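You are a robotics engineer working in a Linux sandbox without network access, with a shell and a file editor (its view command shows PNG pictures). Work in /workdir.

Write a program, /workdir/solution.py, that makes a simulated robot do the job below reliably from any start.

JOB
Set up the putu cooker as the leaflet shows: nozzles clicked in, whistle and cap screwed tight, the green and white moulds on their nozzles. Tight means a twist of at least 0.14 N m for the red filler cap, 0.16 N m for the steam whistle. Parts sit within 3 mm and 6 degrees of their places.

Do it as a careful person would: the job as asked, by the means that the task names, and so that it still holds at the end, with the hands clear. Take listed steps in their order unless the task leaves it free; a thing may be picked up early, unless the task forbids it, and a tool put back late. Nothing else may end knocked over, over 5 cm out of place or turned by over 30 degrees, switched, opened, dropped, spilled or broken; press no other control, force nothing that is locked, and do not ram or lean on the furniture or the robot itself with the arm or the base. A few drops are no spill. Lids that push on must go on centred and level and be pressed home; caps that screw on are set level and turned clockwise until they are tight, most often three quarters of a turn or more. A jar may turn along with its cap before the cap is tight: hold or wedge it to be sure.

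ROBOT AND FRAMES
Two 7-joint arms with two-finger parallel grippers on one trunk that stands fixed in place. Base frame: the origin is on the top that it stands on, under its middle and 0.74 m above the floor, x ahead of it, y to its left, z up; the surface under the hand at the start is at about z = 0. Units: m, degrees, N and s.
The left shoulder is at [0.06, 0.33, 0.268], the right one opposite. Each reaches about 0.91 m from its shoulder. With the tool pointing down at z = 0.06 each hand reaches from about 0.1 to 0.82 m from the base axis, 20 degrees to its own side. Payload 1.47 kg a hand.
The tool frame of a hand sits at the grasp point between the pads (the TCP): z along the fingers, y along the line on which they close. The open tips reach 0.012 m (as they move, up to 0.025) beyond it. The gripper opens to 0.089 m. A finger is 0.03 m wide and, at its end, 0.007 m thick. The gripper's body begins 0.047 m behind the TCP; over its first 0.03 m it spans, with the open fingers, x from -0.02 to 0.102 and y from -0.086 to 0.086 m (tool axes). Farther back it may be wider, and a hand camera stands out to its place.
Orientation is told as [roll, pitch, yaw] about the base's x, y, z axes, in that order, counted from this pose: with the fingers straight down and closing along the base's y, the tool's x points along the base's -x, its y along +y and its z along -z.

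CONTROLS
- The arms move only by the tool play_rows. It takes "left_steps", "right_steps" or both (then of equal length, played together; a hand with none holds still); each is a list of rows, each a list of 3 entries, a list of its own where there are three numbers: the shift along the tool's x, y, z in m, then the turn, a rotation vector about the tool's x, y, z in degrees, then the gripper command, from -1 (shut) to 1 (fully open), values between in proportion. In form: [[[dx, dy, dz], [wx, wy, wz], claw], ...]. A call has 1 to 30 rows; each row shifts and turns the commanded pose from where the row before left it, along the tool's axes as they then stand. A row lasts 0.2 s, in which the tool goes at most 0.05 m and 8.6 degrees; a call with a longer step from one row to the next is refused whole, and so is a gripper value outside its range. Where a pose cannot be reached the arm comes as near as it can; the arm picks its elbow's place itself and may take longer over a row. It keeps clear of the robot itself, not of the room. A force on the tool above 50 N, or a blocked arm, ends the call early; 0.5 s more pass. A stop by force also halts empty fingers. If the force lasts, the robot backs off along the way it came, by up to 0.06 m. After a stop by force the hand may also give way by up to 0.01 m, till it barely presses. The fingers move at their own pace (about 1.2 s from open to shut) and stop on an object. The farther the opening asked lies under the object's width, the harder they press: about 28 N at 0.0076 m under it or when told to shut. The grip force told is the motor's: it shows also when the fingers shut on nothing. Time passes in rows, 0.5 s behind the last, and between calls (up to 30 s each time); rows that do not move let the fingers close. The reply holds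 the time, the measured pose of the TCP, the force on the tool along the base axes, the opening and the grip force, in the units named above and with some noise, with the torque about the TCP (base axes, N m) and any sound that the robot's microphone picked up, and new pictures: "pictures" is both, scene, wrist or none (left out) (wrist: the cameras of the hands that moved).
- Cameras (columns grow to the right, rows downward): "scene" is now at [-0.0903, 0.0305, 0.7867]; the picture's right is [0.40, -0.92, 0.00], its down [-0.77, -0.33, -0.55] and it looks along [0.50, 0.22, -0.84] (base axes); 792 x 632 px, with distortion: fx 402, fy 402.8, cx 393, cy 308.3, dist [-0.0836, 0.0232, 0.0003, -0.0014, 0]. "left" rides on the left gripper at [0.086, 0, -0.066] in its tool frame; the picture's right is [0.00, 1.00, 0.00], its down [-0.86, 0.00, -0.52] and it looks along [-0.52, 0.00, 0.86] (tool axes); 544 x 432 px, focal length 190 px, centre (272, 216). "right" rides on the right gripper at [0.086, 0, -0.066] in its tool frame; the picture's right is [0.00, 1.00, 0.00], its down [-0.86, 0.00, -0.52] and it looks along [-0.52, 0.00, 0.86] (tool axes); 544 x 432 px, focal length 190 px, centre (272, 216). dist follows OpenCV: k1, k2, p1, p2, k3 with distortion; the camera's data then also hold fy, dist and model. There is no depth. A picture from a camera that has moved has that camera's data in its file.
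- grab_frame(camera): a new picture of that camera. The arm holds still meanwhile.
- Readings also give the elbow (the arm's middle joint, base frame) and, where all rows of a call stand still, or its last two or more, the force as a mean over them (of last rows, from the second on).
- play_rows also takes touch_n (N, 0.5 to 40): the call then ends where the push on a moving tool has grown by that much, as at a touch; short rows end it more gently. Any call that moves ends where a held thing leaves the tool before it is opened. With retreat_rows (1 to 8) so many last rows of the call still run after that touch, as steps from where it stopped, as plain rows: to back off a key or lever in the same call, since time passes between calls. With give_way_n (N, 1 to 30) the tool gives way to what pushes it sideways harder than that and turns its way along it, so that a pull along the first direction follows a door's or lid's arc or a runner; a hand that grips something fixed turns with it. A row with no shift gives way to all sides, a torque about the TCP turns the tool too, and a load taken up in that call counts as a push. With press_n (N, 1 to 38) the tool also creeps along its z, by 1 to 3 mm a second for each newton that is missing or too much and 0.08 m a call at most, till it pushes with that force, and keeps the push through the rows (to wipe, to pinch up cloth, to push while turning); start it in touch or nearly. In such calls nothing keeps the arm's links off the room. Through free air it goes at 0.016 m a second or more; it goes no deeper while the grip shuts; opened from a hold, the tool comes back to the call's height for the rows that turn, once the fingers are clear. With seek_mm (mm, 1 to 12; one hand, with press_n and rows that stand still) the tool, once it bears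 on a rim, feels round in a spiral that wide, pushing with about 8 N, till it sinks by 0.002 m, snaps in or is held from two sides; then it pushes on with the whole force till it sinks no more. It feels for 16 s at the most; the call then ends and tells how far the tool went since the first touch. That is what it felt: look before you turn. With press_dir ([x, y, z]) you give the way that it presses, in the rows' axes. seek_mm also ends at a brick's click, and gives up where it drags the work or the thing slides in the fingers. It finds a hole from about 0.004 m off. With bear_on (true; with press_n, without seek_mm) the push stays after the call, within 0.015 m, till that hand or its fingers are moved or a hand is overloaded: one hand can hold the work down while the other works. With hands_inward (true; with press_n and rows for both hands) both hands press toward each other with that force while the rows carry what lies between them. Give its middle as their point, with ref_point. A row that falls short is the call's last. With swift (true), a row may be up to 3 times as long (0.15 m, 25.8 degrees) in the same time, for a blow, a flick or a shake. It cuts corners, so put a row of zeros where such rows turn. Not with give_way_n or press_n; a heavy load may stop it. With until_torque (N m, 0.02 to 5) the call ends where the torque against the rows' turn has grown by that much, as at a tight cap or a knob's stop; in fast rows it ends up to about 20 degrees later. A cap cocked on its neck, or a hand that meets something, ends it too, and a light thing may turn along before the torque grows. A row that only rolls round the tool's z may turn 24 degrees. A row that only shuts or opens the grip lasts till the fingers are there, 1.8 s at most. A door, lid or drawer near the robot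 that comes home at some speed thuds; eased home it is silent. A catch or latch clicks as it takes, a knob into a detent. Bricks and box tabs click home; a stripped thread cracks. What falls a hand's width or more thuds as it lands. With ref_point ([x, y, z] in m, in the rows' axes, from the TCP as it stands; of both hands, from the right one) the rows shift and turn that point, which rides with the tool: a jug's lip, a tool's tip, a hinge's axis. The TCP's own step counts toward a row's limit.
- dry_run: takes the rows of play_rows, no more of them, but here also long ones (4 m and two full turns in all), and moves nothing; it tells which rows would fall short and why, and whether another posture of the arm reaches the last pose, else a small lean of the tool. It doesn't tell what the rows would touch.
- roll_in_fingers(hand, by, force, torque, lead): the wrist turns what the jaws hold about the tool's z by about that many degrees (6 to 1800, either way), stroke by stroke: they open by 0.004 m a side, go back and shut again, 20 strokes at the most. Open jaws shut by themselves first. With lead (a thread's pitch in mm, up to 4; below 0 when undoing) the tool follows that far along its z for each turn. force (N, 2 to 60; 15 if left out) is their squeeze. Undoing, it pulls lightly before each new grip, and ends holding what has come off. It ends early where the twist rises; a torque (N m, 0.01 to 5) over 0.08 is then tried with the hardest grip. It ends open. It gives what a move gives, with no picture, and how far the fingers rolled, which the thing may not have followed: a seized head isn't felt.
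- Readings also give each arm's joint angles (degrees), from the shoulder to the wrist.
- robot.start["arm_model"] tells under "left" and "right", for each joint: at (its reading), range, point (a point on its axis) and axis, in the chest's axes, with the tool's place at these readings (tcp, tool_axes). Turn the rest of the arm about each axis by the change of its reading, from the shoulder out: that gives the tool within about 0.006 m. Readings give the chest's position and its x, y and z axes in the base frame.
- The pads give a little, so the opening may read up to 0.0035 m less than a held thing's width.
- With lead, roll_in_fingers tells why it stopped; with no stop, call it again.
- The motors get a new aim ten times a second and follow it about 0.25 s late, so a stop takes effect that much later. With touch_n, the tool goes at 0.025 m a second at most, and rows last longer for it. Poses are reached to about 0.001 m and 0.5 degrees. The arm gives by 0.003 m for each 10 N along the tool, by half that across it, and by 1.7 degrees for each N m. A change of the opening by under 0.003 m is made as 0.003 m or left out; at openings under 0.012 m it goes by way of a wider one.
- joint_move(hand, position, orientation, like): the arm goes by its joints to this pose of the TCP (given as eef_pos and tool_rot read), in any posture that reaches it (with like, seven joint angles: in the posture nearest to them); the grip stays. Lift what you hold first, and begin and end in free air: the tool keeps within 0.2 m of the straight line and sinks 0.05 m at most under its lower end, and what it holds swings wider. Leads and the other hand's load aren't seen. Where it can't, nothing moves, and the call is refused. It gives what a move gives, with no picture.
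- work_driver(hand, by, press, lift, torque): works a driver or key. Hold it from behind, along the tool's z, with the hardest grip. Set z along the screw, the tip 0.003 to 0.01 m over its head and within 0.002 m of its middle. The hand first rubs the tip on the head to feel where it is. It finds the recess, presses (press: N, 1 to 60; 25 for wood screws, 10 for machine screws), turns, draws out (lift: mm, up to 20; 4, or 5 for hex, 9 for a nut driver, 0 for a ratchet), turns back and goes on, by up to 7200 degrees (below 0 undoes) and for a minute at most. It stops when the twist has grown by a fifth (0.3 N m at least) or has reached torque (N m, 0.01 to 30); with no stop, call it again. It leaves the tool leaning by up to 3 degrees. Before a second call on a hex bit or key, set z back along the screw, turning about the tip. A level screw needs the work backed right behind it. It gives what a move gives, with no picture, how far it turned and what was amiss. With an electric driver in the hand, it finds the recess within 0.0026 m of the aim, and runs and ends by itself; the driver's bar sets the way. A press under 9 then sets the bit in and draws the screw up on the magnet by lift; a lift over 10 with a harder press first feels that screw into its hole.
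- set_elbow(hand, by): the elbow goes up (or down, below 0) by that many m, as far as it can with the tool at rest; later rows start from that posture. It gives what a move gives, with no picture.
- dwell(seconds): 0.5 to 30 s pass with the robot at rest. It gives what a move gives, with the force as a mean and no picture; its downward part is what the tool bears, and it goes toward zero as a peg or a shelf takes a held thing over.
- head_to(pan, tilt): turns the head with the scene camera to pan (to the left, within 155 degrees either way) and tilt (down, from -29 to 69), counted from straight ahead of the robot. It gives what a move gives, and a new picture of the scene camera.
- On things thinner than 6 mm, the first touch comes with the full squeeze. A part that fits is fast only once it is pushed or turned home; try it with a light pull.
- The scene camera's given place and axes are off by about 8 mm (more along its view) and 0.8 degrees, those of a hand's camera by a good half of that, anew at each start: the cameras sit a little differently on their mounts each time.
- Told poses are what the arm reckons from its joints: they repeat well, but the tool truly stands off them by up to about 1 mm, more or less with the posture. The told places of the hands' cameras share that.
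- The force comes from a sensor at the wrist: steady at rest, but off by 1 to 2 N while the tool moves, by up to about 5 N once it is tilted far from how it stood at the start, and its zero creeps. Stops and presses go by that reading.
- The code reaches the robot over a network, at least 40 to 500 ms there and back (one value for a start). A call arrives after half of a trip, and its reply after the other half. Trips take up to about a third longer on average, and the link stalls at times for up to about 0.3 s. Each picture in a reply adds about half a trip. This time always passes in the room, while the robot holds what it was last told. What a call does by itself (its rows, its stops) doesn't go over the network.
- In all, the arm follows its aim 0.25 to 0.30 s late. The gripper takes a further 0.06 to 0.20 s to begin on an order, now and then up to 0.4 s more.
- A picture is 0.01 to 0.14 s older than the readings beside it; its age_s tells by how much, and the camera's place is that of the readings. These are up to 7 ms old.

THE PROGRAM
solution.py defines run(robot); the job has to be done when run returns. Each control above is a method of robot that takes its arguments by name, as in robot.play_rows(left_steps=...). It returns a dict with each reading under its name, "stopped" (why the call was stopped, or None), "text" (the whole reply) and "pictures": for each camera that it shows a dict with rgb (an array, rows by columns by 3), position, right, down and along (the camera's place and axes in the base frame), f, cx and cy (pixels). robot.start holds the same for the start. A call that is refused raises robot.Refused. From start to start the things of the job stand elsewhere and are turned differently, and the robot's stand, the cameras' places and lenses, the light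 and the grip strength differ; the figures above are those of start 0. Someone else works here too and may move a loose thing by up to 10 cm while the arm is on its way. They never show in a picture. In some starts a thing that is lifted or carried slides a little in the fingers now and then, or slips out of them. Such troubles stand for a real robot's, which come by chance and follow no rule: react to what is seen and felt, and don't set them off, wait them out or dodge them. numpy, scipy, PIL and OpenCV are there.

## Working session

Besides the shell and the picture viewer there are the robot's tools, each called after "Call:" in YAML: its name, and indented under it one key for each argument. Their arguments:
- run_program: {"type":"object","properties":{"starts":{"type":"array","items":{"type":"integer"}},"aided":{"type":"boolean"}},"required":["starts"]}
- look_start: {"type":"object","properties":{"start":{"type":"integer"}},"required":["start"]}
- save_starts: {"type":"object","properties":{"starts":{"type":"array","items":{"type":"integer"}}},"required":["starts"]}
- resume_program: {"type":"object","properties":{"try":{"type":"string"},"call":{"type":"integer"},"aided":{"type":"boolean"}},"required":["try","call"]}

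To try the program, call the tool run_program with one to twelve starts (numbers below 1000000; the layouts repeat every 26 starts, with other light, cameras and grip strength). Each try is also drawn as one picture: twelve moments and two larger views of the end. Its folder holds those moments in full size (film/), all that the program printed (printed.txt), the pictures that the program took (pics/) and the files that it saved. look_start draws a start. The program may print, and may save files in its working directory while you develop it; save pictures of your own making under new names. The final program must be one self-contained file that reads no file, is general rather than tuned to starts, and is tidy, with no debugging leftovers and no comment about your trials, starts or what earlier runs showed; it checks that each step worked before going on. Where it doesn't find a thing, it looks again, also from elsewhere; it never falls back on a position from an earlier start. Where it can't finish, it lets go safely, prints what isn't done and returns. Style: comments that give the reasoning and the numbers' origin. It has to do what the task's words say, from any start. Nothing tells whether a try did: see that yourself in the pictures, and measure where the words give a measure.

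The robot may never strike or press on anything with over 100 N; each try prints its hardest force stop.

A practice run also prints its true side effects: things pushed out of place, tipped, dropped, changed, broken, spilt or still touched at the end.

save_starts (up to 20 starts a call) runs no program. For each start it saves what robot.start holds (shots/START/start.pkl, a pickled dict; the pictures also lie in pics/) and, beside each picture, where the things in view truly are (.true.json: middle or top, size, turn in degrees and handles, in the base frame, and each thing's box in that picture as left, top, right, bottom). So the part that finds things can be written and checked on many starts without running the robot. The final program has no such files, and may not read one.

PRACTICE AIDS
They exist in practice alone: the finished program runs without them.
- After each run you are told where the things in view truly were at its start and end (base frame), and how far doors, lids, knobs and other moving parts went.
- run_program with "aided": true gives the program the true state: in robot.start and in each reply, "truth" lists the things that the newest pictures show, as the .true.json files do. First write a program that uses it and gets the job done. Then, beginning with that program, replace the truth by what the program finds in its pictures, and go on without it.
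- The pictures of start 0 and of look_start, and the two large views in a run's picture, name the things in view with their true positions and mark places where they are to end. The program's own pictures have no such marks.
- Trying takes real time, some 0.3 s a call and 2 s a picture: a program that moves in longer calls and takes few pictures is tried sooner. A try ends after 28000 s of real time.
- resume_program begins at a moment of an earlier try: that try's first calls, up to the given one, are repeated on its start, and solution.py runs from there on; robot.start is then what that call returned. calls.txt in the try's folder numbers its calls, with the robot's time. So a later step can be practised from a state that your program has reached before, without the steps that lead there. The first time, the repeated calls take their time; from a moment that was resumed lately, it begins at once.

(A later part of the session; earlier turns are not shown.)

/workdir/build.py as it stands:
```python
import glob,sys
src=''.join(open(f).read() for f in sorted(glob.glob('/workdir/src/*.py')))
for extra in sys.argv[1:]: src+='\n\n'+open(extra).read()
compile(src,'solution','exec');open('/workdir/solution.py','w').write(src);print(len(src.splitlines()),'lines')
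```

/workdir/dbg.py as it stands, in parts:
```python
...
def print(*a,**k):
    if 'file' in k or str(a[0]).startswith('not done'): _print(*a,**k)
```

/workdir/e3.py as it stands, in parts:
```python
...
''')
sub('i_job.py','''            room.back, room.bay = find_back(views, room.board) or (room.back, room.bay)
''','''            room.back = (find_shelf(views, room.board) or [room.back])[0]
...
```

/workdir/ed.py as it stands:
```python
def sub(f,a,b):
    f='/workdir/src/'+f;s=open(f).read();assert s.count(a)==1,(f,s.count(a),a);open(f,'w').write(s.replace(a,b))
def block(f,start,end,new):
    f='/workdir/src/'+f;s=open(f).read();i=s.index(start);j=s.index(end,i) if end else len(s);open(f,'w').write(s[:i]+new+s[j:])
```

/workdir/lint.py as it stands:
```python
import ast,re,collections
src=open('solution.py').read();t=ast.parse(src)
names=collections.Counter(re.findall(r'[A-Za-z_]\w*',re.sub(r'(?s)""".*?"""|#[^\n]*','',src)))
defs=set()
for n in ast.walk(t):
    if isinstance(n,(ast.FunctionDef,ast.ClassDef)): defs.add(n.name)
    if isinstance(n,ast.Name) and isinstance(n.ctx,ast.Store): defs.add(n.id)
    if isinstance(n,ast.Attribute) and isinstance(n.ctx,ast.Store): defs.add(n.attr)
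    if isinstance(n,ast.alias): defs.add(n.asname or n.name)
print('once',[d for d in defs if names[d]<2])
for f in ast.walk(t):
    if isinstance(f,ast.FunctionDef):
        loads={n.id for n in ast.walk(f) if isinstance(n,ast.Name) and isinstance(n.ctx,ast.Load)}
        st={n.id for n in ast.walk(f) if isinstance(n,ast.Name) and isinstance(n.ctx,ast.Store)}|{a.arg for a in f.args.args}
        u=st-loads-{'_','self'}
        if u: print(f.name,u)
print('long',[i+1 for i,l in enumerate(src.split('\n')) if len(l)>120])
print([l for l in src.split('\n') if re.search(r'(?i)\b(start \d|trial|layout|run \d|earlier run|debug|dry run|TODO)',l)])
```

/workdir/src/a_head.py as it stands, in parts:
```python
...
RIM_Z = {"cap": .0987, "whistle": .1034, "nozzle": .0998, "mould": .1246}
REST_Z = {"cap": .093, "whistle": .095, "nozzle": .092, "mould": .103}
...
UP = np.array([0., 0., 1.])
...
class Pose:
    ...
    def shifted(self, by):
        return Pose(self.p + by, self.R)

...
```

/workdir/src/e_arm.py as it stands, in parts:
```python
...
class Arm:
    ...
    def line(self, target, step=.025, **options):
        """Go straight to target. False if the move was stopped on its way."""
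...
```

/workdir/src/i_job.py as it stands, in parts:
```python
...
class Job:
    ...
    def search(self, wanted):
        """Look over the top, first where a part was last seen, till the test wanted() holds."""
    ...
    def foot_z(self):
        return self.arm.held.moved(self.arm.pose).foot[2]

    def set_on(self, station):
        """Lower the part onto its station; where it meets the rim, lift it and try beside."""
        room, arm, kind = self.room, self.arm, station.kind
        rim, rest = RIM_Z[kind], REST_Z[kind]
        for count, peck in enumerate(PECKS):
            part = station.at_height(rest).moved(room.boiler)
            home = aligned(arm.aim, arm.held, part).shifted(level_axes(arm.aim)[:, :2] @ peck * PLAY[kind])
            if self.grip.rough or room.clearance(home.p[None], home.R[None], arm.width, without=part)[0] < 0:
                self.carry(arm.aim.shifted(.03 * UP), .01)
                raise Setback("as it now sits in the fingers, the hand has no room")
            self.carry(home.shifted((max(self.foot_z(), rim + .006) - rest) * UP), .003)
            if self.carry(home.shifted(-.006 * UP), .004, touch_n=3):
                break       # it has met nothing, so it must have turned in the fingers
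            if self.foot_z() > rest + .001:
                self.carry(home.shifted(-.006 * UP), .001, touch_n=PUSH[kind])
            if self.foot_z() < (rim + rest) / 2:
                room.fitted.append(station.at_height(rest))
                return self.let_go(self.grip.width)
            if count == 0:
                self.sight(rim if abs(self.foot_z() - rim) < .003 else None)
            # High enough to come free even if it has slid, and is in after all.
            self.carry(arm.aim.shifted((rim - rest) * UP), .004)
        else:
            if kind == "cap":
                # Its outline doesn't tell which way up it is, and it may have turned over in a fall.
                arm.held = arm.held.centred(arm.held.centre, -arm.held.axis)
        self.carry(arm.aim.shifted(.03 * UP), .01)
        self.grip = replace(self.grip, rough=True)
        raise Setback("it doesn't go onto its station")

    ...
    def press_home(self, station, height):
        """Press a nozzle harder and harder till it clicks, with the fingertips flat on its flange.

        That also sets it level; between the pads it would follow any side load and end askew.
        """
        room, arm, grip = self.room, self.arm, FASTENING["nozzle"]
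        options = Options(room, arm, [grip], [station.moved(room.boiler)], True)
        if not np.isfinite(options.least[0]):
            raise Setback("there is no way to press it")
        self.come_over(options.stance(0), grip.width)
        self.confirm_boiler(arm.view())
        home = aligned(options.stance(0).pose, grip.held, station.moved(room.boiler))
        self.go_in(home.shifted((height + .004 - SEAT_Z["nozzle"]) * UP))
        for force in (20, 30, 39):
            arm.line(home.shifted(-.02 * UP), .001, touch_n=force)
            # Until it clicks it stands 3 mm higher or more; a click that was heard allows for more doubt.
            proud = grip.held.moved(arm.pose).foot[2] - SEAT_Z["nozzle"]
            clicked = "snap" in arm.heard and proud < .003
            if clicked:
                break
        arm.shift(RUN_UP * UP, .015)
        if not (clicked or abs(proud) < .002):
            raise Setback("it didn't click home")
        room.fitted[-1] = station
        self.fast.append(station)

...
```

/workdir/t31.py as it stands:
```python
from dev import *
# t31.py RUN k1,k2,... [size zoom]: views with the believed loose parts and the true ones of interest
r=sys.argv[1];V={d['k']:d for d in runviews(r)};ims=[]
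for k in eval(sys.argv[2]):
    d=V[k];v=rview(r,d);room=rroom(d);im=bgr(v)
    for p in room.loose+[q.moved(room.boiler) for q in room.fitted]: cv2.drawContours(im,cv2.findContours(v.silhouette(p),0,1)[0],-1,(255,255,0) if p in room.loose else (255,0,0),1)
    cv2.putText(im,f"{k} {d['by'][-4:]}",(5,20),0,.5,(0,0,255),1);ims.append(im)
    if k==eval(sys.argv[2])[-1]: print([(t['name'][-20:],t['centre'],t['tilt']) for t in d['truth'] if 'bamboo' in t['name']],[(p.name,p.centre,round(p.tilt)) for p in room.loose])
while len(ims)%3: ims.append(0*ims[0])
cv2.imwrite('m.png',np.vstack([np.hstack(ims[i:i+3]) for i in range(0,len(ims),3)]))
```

```bash
cd /workdir && awk -F'[][ ]' '$2>=30 && $2<=560' runs/038_start54/log.txt | awk '/touch/{n++; if(n>4) next} !/touch/{n=0} {print}' | cut -c1-210; echo; awk -F'[][ ]' '$2>=40 && $2<=260' runs/038_start45/log.txt | awk '/touch/{n++; if(n>2) next} !/touch/{n=0} {print}' | cut -c1-210
```

```text
[33 p13 65s] survey B[0.3424 0.0812] -93.27 err[-1.6 -0.8] back 0.546 tray [ 0.4198 -0.1685  0.    ] 10 [('green mould', [0.379, -0.207, 0.042], 0), ('green mould', [0.38, -0.127, 0.042], 0), ('white mould', [0
[49 p16 97s] found cap [0.4849 0.4359 0.0164] 31 err[-1.1 -2.1 -0.6] tilt 30.9/30
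[63 p17 123s]  closed  left w 0.0365 pitch -40 cost 1.0 lean 12 [  -7.   11.   -6.  142.  -21.   18. -161.]
[68 p18 136s]  sight () True prior err[-1.7 -0.3  0.7] tilt 0.2/2 score 0.95 dfoot [-1.1  0.  -1.2] dpitch 0.5 err[-1.7 -0.4  2.3] tilt 0.6/2 B[0.3423 0.08  ] -93.33 err[-1.7 -2. ]
[70 p18 139s]   touch 3 False foot 0.0989 [-0.4  0.  -0.3]
[71 p18 141s]   touch 5 False foot 0.0962 [-0.4  0.2 -0.1]
[72 p19 141s]  sight (0.0987,) False prior err[-1.2 -1.   0.8] tilt 0.4/3 score 0.02 dfoot [-2.5 -0.  -3.3] dpitch 0.9 err[-1.1 -0.7  4.8] tilt 0.5/3 B[0.3423 0.08  ] -93.33 err[-1.7 -2. ]
[75 p19 144s]   touch 3 False foot 0.1007 [ 0.6  1.8 -0.8]
[76 p19 146s]   touch 5 False foot 0.0992 [-0.5  0.2  0.1]
[79 p19 150s]   touch 3 False foot 0.0988 [-0.1 -0.6  0.3]
[80 p19 151s]   touch 5 False foot 0.0989 [-0.1 -0.7  0. ]
[182 p19 276s] SETBACK  w 0.0357 cap it doesn't go onto its station @ ['deliver', 'set_on']
[186 p19 284s]   touch 3 False foot 0.0417 [ 0.1  0.1 -0.4]
[188 p19 287s]  relayed [0.4139 0.3397 0.0346] 150
[196 p22 299s] found cap [0.4212 0.3435 0.0195] 158 err[-0.8 -1.5  0.5] tilt 157.6/0
[208 p23 325s]  closed  left w 0.0365 pitch 140 cost 0.67 lean 37 [-17.  22.   1. 123.  23.  67.  19.]
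[212 p23 342s]   touch 3 False foot 0.0306 [ 0.4 -0.2  0.7]
[214 p23 344s]  relayed [0.4159 0.4405 0.0306] 90
[223 p26 356s] found cap [0.4133 0.4405 0.0289] 91 err[-0.7 -1.5 -0.1] tilt 91.1/90
[230 p27 368s]  closed  left w 0.036 pitch 50 cost 0.79 lean 41 [-38.  19.   1. 129.  36.  63.  29.]
[234 p28 376s]  sight () False prior err[-1.6 -1.   1.3] tilt 0.0/179 score 0.96 dfoot [-0.  0. -0.] dpitch 0.0 err[-1.6 -1.   1.3] tilt 0.0/179 B[0.3423 0.08  ] -93.33 err[ 0.3 -4. ]
[246 p31 398s]  sight () True prior err[-0.6 -0.9  1.6] tilt 0.0/179 score 1.0 dfoot [-0.6  0.   0.2] dpitch -0.1 err[-0.8 -0.8  1. ] tilt 0.1/179 B[0.3419 0.0838] -93.64 err[-0.1 -0.2]
[248 p31 402s]   touch 3 False foot 0.0992 [ 0.1 -0.3 -0.5]
[249 p31 403s]   touch 5 False foot 0.0992 [-0.1 -0.5 -0.1]
[250 p32 403s]  sight (0.0987,) True prior err[-0.9 -1.3  0.9] tilt 0.0/179 score 1.0 dfoot [-0.9  0.   0.6] dpitch -0.1 err[-1.1 -1.2 -0.2] tilt 0.1/179 B[0.3418 0.0837] -93.56 err[-0.2 -0.3]
[253 p32 407s]   touch 3 False foot 0.0988 [-0.1 -0.4 -0.4]
[254 p32 408s]   touch 5 False foot 0.0988 [-0.3 -0.6 -0.2]
[257 p32 412s]   touch 3 False foot 0.0988 [-0.1 -0.5 -0.4]
[258 p32 413s]   touch 5 False foot 0.0988 [-0.1 -0.3 -0.5]
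[360 p32 538s] SETBACK  w 0.0357 cap it doesn't go onto its station @ ['deliver', 'deliver', 'set_on']
[366 p32 552s]   touch 3 False foot 0.0288 [-0.5  0.   0. ]
[368 p32 555s]  relayed [0.4163 0.4032 0.029 ] 89
[377 p35 567s] found cap [0.4151 0.404  0.0284] 89 err[-0.9 -2.   0.4] tilt 89.0/90
[384 p36 578s]  closed  left w 0.0357 pitch 70 cost 1.1 lean 19 [  0.   3.  -3. 150. -36.  34. -58.]
[390 p37 597s]  sight () True prior err[-1.4 -1.   1.3] tilt 0.2/1 score 0.78 dfoot [-1.7 -0.1  0.3] dpitch 0.0 err[-1.4 -1.3 -0.5] tilt 0.2/1 B[0.341  0.0834] -93.82 err[-1.  -0.6]
[392 p37 601s]   touch 3 False foot 0.0928 [ 0.5 -1.   2.1]
[403 p39 617s]  inspect cap 0.0924 score 0.97 err[-2.  -1.  -0.4] tilt 0.0/0 B[0.3407 0.084 ] -93.88 err[-2.3 -1. ]
[425 p40 732s]  rolled 863 63 [0.294  0.0149 0.1135] True
[427 p40 749s]  rolled 1 1 [0.2941 0.0152 0.115 ] True
[434 p42 759s]  inspect cap 0.0848 score 0.98 err[-2.2 -1.  -1. ] tilt 0.0/0 B[0.3405 0.084 ] -93.79 err[-1.5 -1. ]
[447 p45 779s] found whistle [0.4545 0.2589 0.021 ] 101 err[-1.5 -2.1  0. ] tilt 100.7/99
[460 p46 809s]  closed  left w 0.0267 pitch -100 cost 0.35 lean 0 [  5.   4.   3. 147.  -1.  30. 150.]
[464 p46 828s]   touch 3 False foot 0.0251 [ 0.6 -0.9  0.3]
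[466 p46 831s]  relayed [0.4159 0.4035 0.0225] 95
[473 p49 840s] found whistle [0.4125 0.4036 0.0211] 98 err[-0.5 -1.4  0.1] tilt 97.7/96
[486 p50 866s] SETBACK  w 0.0273 whistle the fingers met something @ ['pick_up', 'go_in']
[497 p53 882s] found whistle [0.4128 0.4035 0.0207] 98 err[-0.2 -1.5 -0.3] tilt 98.2/96
[509 p54 905s] SETBACK  w 0.0273 whistle the fingers met something @ ['pick_up', 'go_in']
[522 p57 923s] found whistle [0.4126 0.4035 0.0212] 98 err[-0.4 -1.5  0.2] tilt 97.7/96
[531 p58 943s]  closed ROUGH left w 0.0252 pitch -86 cost 3.45 lean 12 [ -12.    4.   -4.  148.   21.   34. -123.]
[536 p58 955s]   touch 3 False foot 0.0251 [ 0.1 -0.6  0.7]
[538 p58 958s]  relayed [0.4159 0.3045 0.021 ] 98
[546 p61 969s] found whistle [0.4156 0.3036 0.0215] 96 err[-0.4 -1.4  0.5] tilt 95.9/96
[554 p62 984s]  closed  left w 0.0157 pitch 70 cost 1.07 lean 26 [ 14.  13.   1. 135. -24.  53. -29.]
[559 p63 992s]  sight () True prior err[-2.  -0.6  1.8] tilt 0.1/0 score 0.94 dfoot [-0.4 -0.1  0.1] dpitch -0.1 err[-1.9 -0.7  1.4] tilt 0.2/0 B[0.3413 0.0841] -93.97 err[-0.7 -0.9]

[40 p13 77s] survey B[0.3298 0.0344] -88.93 err[-0.2 -0.6] back 0.556 tray [ 0.4255 -0.2133  0.    ] 10 [('green mould', [0.393, -0.167, 0.043], 0), ('green mould', [0.379, -0.246, 0.041], 0), ('white mould', [
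[49 p16 92s] found cap [0.4201 0.2116 0.0188] 0 err[ 0.1 -0.4 -0.2] tilt 0.0/0
[59 p17 111s]  closed  left w 0.0365 pitch 0 cost 0.57 lean 0 [ 15.   4.   3. 148.  -1.  28.  64.]
[60 p17 113s]    STOPPED play_rows stopped in row 3 (left hand): the held thing left the tool; the commanded pose is now the measured one
[60 p17 113s] SETBACK  w 0.0032 cap the arm was stopped on its way: stopped in row 3 (left hand): the held thing left the tool; the commanded pose is now the measured one @ ['deliver', 'travel']
[69 p21 124s]  searched [('green mould', [0.393, -0.167, 0.043], 0), ('green mould', [0.379, -0.246, 0.041], 0), ('white mould', [0.458, -0.26, 0.04], 0), ('white mould', [0.472, -0.181, 0.043], 0), ('nozzle', 
[78 p24 137s] found cap [0.429  0.1925 0.0162] 28 err[-0.   0.5  0.2] tilt 27.7/27
[86 p25 150s]  closed  left w 0.0355 pitch -10 cost 0.57 lean 20 [ 28.  16.  -0. 130. -18.  50. 105.]
[90 p26 154s]  sight () True prior err[1.6 2.7 2.8] tilt 0.1/7 score 0.84 dfoot [-0.4 -0.  -0.2] dpitch -0.3 err[1.4 2.3 3. ] tilt 0.4/7 B[0.3301 0.0347] -88.90 err[ 0.1 -0.3]
[92 p26 158s]   touch 3 False foot 0.1032 [0.5 0.1 0. ]
[93 p26 159s]   touch 5 False foot 0.1032 [0.5 0.6 0.2]
[94 p27 159s]  sight (None,) True prior err[2.  3.  3.1] tilt 0.3/6 score 0.86 dfoot [-0.8 -0.1 -0.4] dpitch -0.6 err[1.5 2.3 3.6] tilt 0.3/6 B[0.3302 0.0343] -88.82 err[ 0.2 -0.7]
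[97 p27 162s]   touch 3 False foot 0.1033 [0.2 0.  0.1]
[98 p27 164s]   touch 5 False foot 0.1032 [0.1 0.1 0.2]
[204 p27 290s] SETBACK  w 0.0355 cap it doesn't go onto its station @ ['deliver', 'set_on']
[209 p27 302s]   touch 3 False foot 0.0367 [-0.3  0.2 -0.8]
[211 p27 305s]  relayed [0.385  0.3152 0.0296] 152
[217 p30 312s] found cap [0.3932 0.3122 0.0188] 0 err[ 0.2 -0.8 -0.2] tilt 0.0/0
[224 p31 326s]  closed  left w 0.0368 pitch 0 cost 0.57 lean 0 [ -1.  -3.   4. 157.   1.  26. 123.]
[228 p32 331s]  sight () True prior err[-0.1 -0.6  0. ] tilt 0.2/0 score 1.0 dfoot [-0.1 -0.1  0.5] dpitch -0.1 err[-0.2 -0.7 -0.5] tilt 0.2/0 B[0.3291 0.0351] -89.28 err[0.1 0.1]
[230 p32 334s]   touch 3 False foot 0.0923 [0.1 0.3 0.3]
[237 p34 344s]  inspect cap 0.0929 score 0.95 err[ 0.2 -0.5  0.1] tilt 0.0/0 B[0.3293 0.035 ] -89.34 err[ 0.3 -0. ]
[260 p35 460s]  rolled 862 62 [ 0.2886 -0.0377  0.1145] True
```

```bash
cd /workdir && cat src/c_boiler.py | sed -n 60,161p; grep -h calibrate runs/038_start54/log.txt; for f in runs/03[3478]*/log.txt; do grep -h " survey" $f | sed -E 's/.*err(\[[^]]*\]).*/\1/' | tr '\n' ' '; done; python3 t31.py 038_start54 "(5,6,7,8,9,19)" >/dev/null
```

```text
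    """The same within reach and 15 degrees of an earlier pose."""
    return spot_boiler(view, fitted, boiler.p, reach, boiler.yaw + np.arange(-15, 16, 1.5))


def boiler_guesses(views, fitted):
    """Each view's best pose for the boiler; those that the other views bear out come first."""
    guesses = [spot_boiler(view, fitted, view.tool.p, .35, np.arange(0, 360, 3))[0] for view in views]
    guesses.sort(key=lambda guess: -sum(spot_again(view, guess, fitted, .012)[1] for view in views))
    return [guess for k, guess in enumerate(guesses)
            if all(np.linalg.norm(guess.apply(STUD + (0,)) - other.apply(STUD + (0,))) > .03 for other in guesses[:k])]


def mark_centres(view, boiler, fitted):
    """Where each mark shows best within 8 mm of its place, as a pair of crossed edges."""
    edges = []
    for mark in (mark.moved(boiler) for mark in marks_of(fitted)):
        xs, ys = grid_about(mark.foot, .04)
        likeness = mark_map(view, mark, xs, ys).ravel()
        places = lattice(xs, ys, [(mark.top if mark.kind in ("socket", "neck") else mark.centre)[2]])
        likeness[np.linalg.norm(places - places.mean(0), axis=1) > .0081] = 0
        if likeness.max() > .55:
            seen = view.project(places[likeness > .9 * likeness.max()].mean(0))
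            edges.append(Edges(view, np.tile(places.mean(0), (2, 1)), np.tile(seen, (2, 1)), np.eye(2)))
    return edges


def boiler_edges(view, boiler, fitted, reach, held=None):
    """The edges of the six marks in a view: the dark bores and neck, or the outlines of what covers them."""
    marks = [mark.moved(boiler) for mark in marks_of(fitted)]
    in_hand = [held.moved(view.tool)] if held else []
    edges = []
    for mark in marks:
        nearer = [other for other in marks if other is not mark and other.kind in SEAT_Z]
        hidden = view.cover(nearer + in_hand)
        if mark.kind in ("socket", "neck"):
            # Seen at more than 50 degrees, a bore shows mostly its shiny wall.
            if mark.kind == "neck" or angle_between(unit(view.camera.p - mark.top), UP) < 50:
                edges.append(rim_edges(view, mark.top, TOP_DISC[mark.kind], reach, hidden))
        elif view.shows(mark.top[None])[0]:
            edges += part_edges(mark, view, reach, hidden)
    return edges


def matches(views, boiler, fitted, held=None):
    """For each mark that fits in a view, its number of edge points within 1.2 pixels of their places: 12 or more."""
    counts = [(np.abs(e.misfit()) < 1.2).sum() for view in views for e in boiler_edges(view, boiler, fitted, 2.5, held)]
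    return [count for count in counts if count >= 12]


def nudged(boiler, x):
    """The boiler's pose after a shift by x[0], x[1] and a turn that moves its far marks by x[2]."""
    return boiler @ flat_pose(x[0], x[1], math.degrees(x[2] / .08))


def fit_boiler(views, boiler, fitted, held):
    """The boiler's pose from these views, beginning within a few millimetres; and the matches for it."""
    for reach in (5, 3, 2, 1.5):
        edges, back = [e for view in views for e in boiler_edges(view, boiler, fitted, reach, held)], boiler.inverse()
        boiler = nudged(boiler, robust_fit(
            lambda x: np.concatenate([e.misfit(nudged(boiler, x) @ back) for e in edges] + [x / .002]), 3, reach / 3))
    return boiler, matches(views, boiler, fitted, held)


def track_boiler(views, boiler, fitted, held):
    """The boiler's pose, if it is still within 25 mm and 15 degrees of the last one; else None.

    Chance matches have a dozen or two of points each, true ones from 30 to over 100.
    """
    guesses = [boiler] + [spot_again(view, boiler, fitted, .025)[0] for view in views]
    pose, counts = max((fit_boiler(views, guess, fitted, held) for guess in guesses), key=lambda fit: sum(fit[1]))
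    return pose if sum(count >= 25 for count in counts) >= 3 else None


def calibrate(views, boiler, fitted):
    """How the camera sits on its mount, and the boiler's pose, from views of it from several sides.

    A wrong mount shifts the boiler in a way that turns with the hand, so the two can be told apart;
    the known size of the pattern gives the camera's height. None if under three views bear it out.
    """
    mount = np.zeros(6)
    for view in views:
        view.mount(mount)
    poses = [spot_again(view, boiler, fitted, .03)[0] for view in views]
    for reach in (None, None, 4, 3, 2, 1.5, 1.5):
        edges = [(e, pose.inverse()) for view, pose in zip(views, poses) for e in
                 (boiler_edges(view, pose, fitted, reach) if reach else mark_centres(view, pose, fitted))]

        def residuals(x):
            for view in views:
                view.mount(mount + x[3:])
            pose = nudged(boiler, x)
            # The mount is told to be off by about 3 mm and 0.005 rad in each axis. Only that tells
            # a turn of the camera from one of the boiler, so it comes in shares too small to be outliers.
            prior = (mount + x[3:]) / np.repeat([.003, .005], 3)
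            return np.concatenate([e.misfit(pose @ back) for e, back in edges] + [np.repeat(prior / 15, 450)])

        x = robust_fit(residuals, 9, reach / 3 if reach else 4)
        residuals(x)
        mount, boiler = mount + x[3:], nudged(boiler, x)
        poses = [boiler] * len(views)
    good = sum(len(matches([view], boiler, fitted)) >= 3 for view in views)
    return (mount, boiler) if good >= 3 else None
[25 p9 38s] calibrate left True [ 0.0011  0.0056 -0.0059 -0.0074  0.0001 -0.0002]
[904 p134 1706s] calibrate right True [ 0.0029  0.0034 -0.0016 -0.0063 -0.0022 -0.0022]
[ 0.8 -0.2] [-0.1  0.3] [-0.8 -0.1] [-0.3  0.4] [-0.2 -0.7] [-0.1 -0.1] [0.3 0.4] [0.2 0.1] [0.3 0.1] [ 0.3 -0.3] [ 0.1 -0.3] [0.  0.5] [0.3 0.1] [-0.1  0.1] [-0.3 -0.3] [ 0.8 -0.3] [ 0.3 -0.2] [ 0.3 -0.3] [0.2 0.1] [0.1 1.1] [-0.4 -0.5] [-0.2 -0.6] [-0. -0.] [-0.  -0.8] [-0.3  0.3] [-0.   0.2] [-0.2 -0.2] [ 0.1 -0.1] [-0.   0.1] [-0.1 -0.3] [-1.6 -0.8] 
```

View /workdir/m.png

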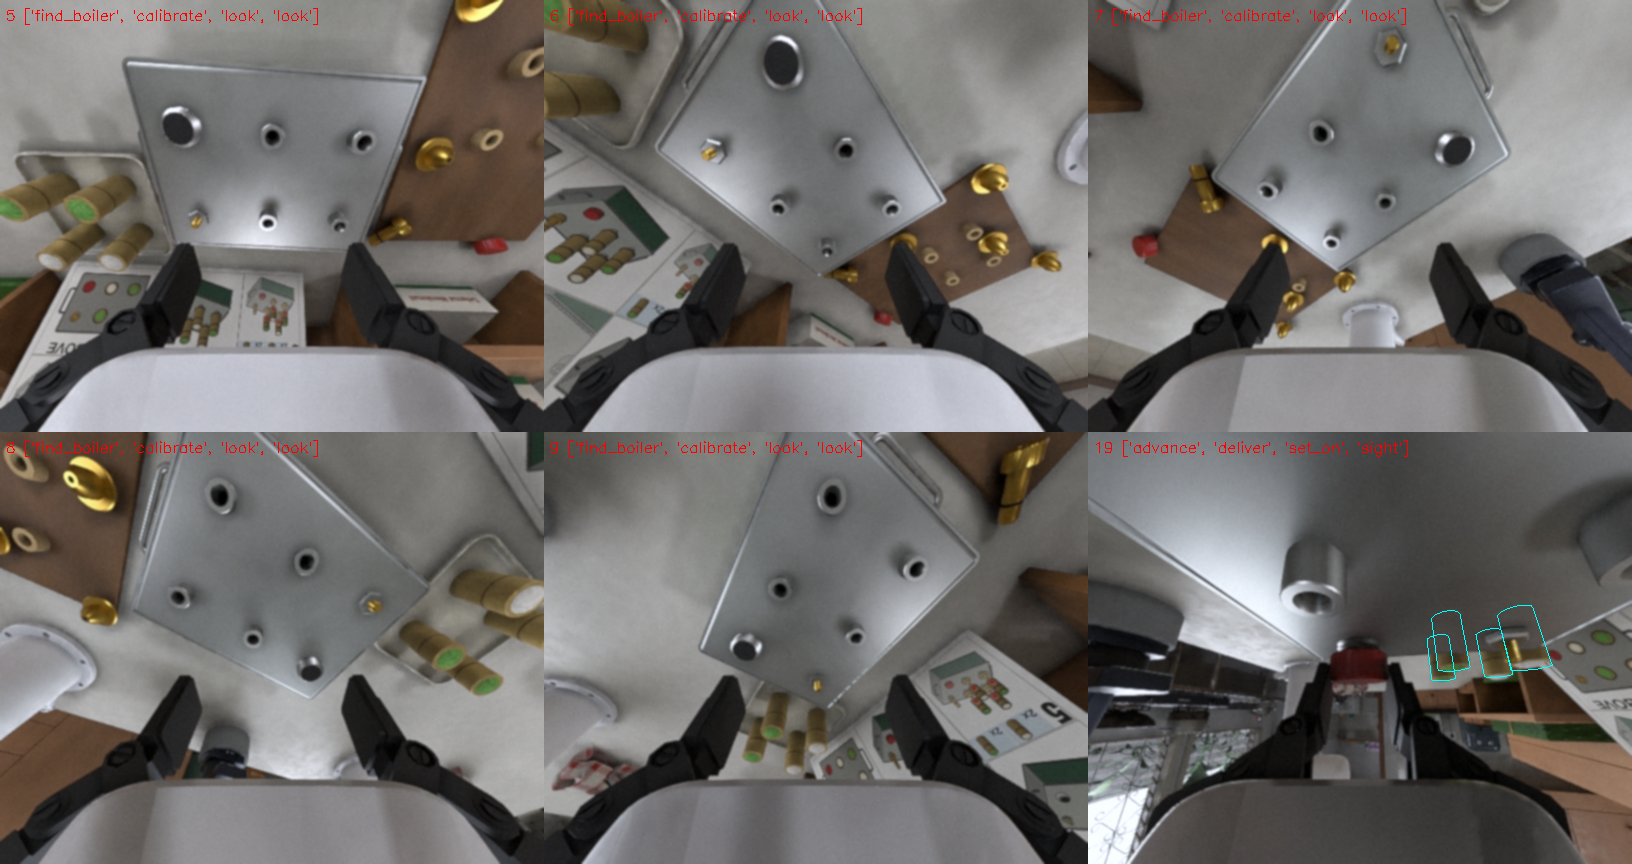

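```bash
cd /workdir && for a in "54 60 182" "45 88 204"; do set -- $a; awk -F'[][ ]' -v a=$2 -v b=$3 '$2>=a && $2<=b' runs/038_start$1/log.txt | grep "touch 5" | sed -E 's/.*foot ([0-9.]*).*/\1/' | tr '\n' ' '; echo; echo; done; python3 - <<'E'
import glob,re,collections
# distribution of first-peck results and of the sight's height error
rows=[]
for f in sorted(glob.glob('/workdir/runs/03[3478]*/log.txt')):
    kind=None;L=open(f).read().split('\n')
    for i,l in enumerate(L):
        m=re.search(r'found (?:\w+ )?(cap|whistle|nozzle|mould)',l)
        if m: kind=m[1]
        m=re.search(r'closed.*pitch (\S+)',l)
        if m: pitch=int(m[1])
        m=re.search(r'sight \(\) (\w+) prior err\[(.*?)\].*dpitch \S+ err\[(.*?)\] tilt \S+/(\d+) B.*err\[(.*?)\]',l)
        if m and 'touch' in L[i+1]:
            n=0;j=i+1
            while 'touch' in L[j] or 'sight' in L[j] or 'heard' in L[j]: n+='touch 3' in L[j];j+=1
            pr,e,b=[[float(x) for x in m[k].split()] for k in (2,3,5)]
            rows.append((kind,pitch,n,pr[2],e[2],round(e[0]-b[0],1),round(e[1]-b[1],1),int(m[4]),f.split('/')[-2][4:],'SETBACK' in L[j]))
for k in ('cap','whistle','nozzle','mould'):
    R=[r for r in rows if r[0]==k];print(k,len(R),sorted(collections.Counter(r[2] for r in R).items()))
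    for r in R:
        if r[2]>2 or r[-1] or (r[4]>2.2 and k!='mould'): print('   ',r)
E
```

```text
0.0962 0.0992 0.0989 0.104 0.1037 0.1038 0.0989 0.1042 0.0998 0.1049 0.104 0.1047 0.0997 0.1047 0.1049 0.105 0.1051 0.105 0.1007 0.1042 0.1055 0.1051 0.1068 0.1064 0.102 0.107 0.1072 0.1069 

0.1032 0.1032 0.1026 0.1023 0.0962 0.1014 0.1011 0.1013 0.0971 0.1016 0.1002 0.1011 0.1003 0.1015 0.1003 0.1007 0.1019 0.1004 0.1006 0.102 0.1002 0.1004 0.1018 0.1002 0.1018 0.1014 0.1004 0.1003 

cap 34 [(1, 31), (28, 3)]
    ('cap', -10, 28, 2.8, 3.0, 1.3, 2.6, 7, 'start45', True)
    ('cap', -40, 28, 0.7, 2.3, 0.0, 1.6, 2, 'start54', True)
    ('cap', 50, 28, 1.6, 1.0, -0.7, -0.6, 179, 'start54', True)
whistle 32 [(1, 27), (2, 2), (4, 1), (5, 1), (6, 1)]
    ('whistle', 70, 1, -1.4, -1.4, -4.3, 5.3, 35, 'start36', True)
    ('whistle', 70, 4, -0.3, -0.3, -0.2, -0.2, 3, 'start31', False)
    ('whistle', 80, 5, 1.8, 1.2, -0.9, 0.7, 1, 'start37', False)
    ('whistle', 60, 6, 2.4, 2.4, 0.3, -1.8, 5, 'start44', False)
nozzle 125 [(1, 124), (23, 1)]
    ('nozzle', -10, 1, 2.8, 2.8, 2.3, 0.3, 1, 'start30', False)
    ('nozzle', 30, 1, 1.8, 2.6, -0.3, -0.1, 3, 'start45', False)
    ('nozzle', -10, 23, 5.6, 5.6, 1.0, -1.0, 1, 'start53', True)
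mould 124 [(1, 124)]
```

```bash
cd /workdir && awk -F'[][ ]' '$2>=270 && $2<=398' runs/038_start53/log.txt | grep -v "touch 3" | sed -E 's/.*touch 15 .*foot ([0-9.]*).*/\1/' | cut -c1-190 | tr '\n' ' '; echo; for s in 038_start44 034_start37 034_start31; do grep -A14 -m1 -E "closed  left w 0.015" runs/$s/log.txt | grep "touch" | sed -E 's/.*touch ([0-9]*) .*foot ([0-9.]*).*/\1:\2/' | tr '\n' ' '; echo; done
```

```text
[271 p54 677s]   touch 20 False foot 0.0926 [-0.1  0.2  0.8] [272 p54 682s]    heard snap play_rows [278 p56 690s]  inspect nozzle 0.0871 score 0.87 err[-0.3 -0.3 -0.1] tilt 0.0/0 B[0.3487 0.036 ] -91.85 err[-0.3 -0. ] [288 p59 705s] found nozzle [0.3133 0.4735 0.017 ] 35 err[ 0.3 -0.5  0. ] tilt 34.9/35 [295 p60 717s]  closed  left w 0.0227 pitch -10 cost 0.48 lean 25 [ -29.    7.   -7.  143.   13.   54. -167.] [299 p61 723s]  sight () True prior err[ 0.2 -1.2  5.6] tilt 0.1/1 score 0.05 dfoot [ 0.  0. -0.] dpitch 0.0 err[ 0.2 -1.2  5.6] tilt 0.1/1 B[0.3482 0.0358] -91.97 err[-0.8 -0.2] 0.0972 [303 p62 731s]  sight (0.0998,) True prior err[-0.4 -1.   5. ] tilt 0.3/3 score 0.0 dfoot [-0.4  0.  -2.6] dpitch -0.0 err[-0.4 -1.   7.6] tilt 0.3/3 B[0.3484 0.0358] -92.03 err[-0.6 -0.2] 0.0998 0.0995 0.1051 0.0987 0.1055 0.1038 0.1018 0.1006 0.1006 0.1004 0.0998 0.1009 0.1014 0.0997 0.0995 0.1011 0.0993 0.101 0.101 0.0992 0.0991 0.0943 [398 p64 873s] SETBACK  w 0.0344 nozzle it doesn't stand on its station @ ['inspect'] 
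3:0.1045 5:0.1045 3:0.1034 5:0.1034 3:0.1034 5:0.1034 3:0.1033 5:0.1033 3:0.1035 5:0.1034 3:0.1031 5:0.095 

3:0.1028 5:0.1022 3:0.1042 5:0.1042 3:0.1045 5:0.1045 3:0.1034 5:0.0964 
```

```bash
cd /workdir && python3 - <<'E'
from ed import *
sub('i_job.py','''        """Lower the part onto its station; where it meets the rim, lift it and try beside."""
        room, arm, kind = self.room, self.arm, station.kind
        rim, rest = RIM_Z[kind], REST_Z[kind]
''','''        """Lower the part onto its station; where it meets the rim, lift it and try beside.

        It is on once it is half way down from the rim. It may have slid down in the fingers, so it
        also counts if it gets most of that way beyond where an earlier try ended.
        """
        room, arm, kind = self.room, self.arm, station.kind
        rim, rest = RIM_Z[kind], REST_Z[kind]
        enough = (rim + rest) / 2
''')
sub('i_job.py','''            if self.foot_z() < (rim + rest) / 2:
''','''            if self.foot_z() < enough:
''')
sub('i_job.py','''            # High enough to come free even''','''            enough = max(enough, min(self.foot_z(), rim + .008) - .7 * (rim - rest))
            # High enough to come free even''')
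sub('i_job.py','''        for force in (20, 30, 39):
            arm.line(home.shifted(-.02 * UP), .001, touch_n=force)
''','''        # The push grows by 3 to 6 N for each mm that the aim lies too deep; most nozzles click at 22 to 30 N.
        for force, depth in ((20, .007), (30, .007), (39, .02)):
            arm.line(home.shifted(-depth * UP), .001, touch_n=force)
''')
E
grep -h -A1 "touch 39" runs/03[3478]*/log.txt | grep -c "touch 39"; grep -h "touch 30" runs/03[3478]*/log.txt | wc -l;  grep -h "touch 20" runs/03[3478]*/log.txt | wc -l; grep -h -E "touch (20|30|39)" runs/03[3478]*/log.txt | sed -E 's/.*touch ([0-9]*) (\w*) foot (0\.[0-9]{3}).*/\1 \2 \3/' | sort | uniq -c
```

```text
11
97
124
      7 20 False 0.087
     24 20 False 0.088
      1 20 False 0.090
     24 20 False 0.091
     56 20 False 0.092
     12 20 False 0.093
      1 30 False 0.086
     25 30 False 0.087
     57 30 False 0.088
      2 30 False 0.089
      3 30 False 0.090
      5 30 False 0.091
      4 30 False 0.092
      4 39 False 0.087
      7 39 False 0.088
```

```bash
cd /workdir && python3 build.py && python3 lint.py && python3 build.py dbg.py
```

```text
2221 lines
once ['run', '__matmul__']
fitting_options {'cost'}
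long []
[]
2332 lines
```

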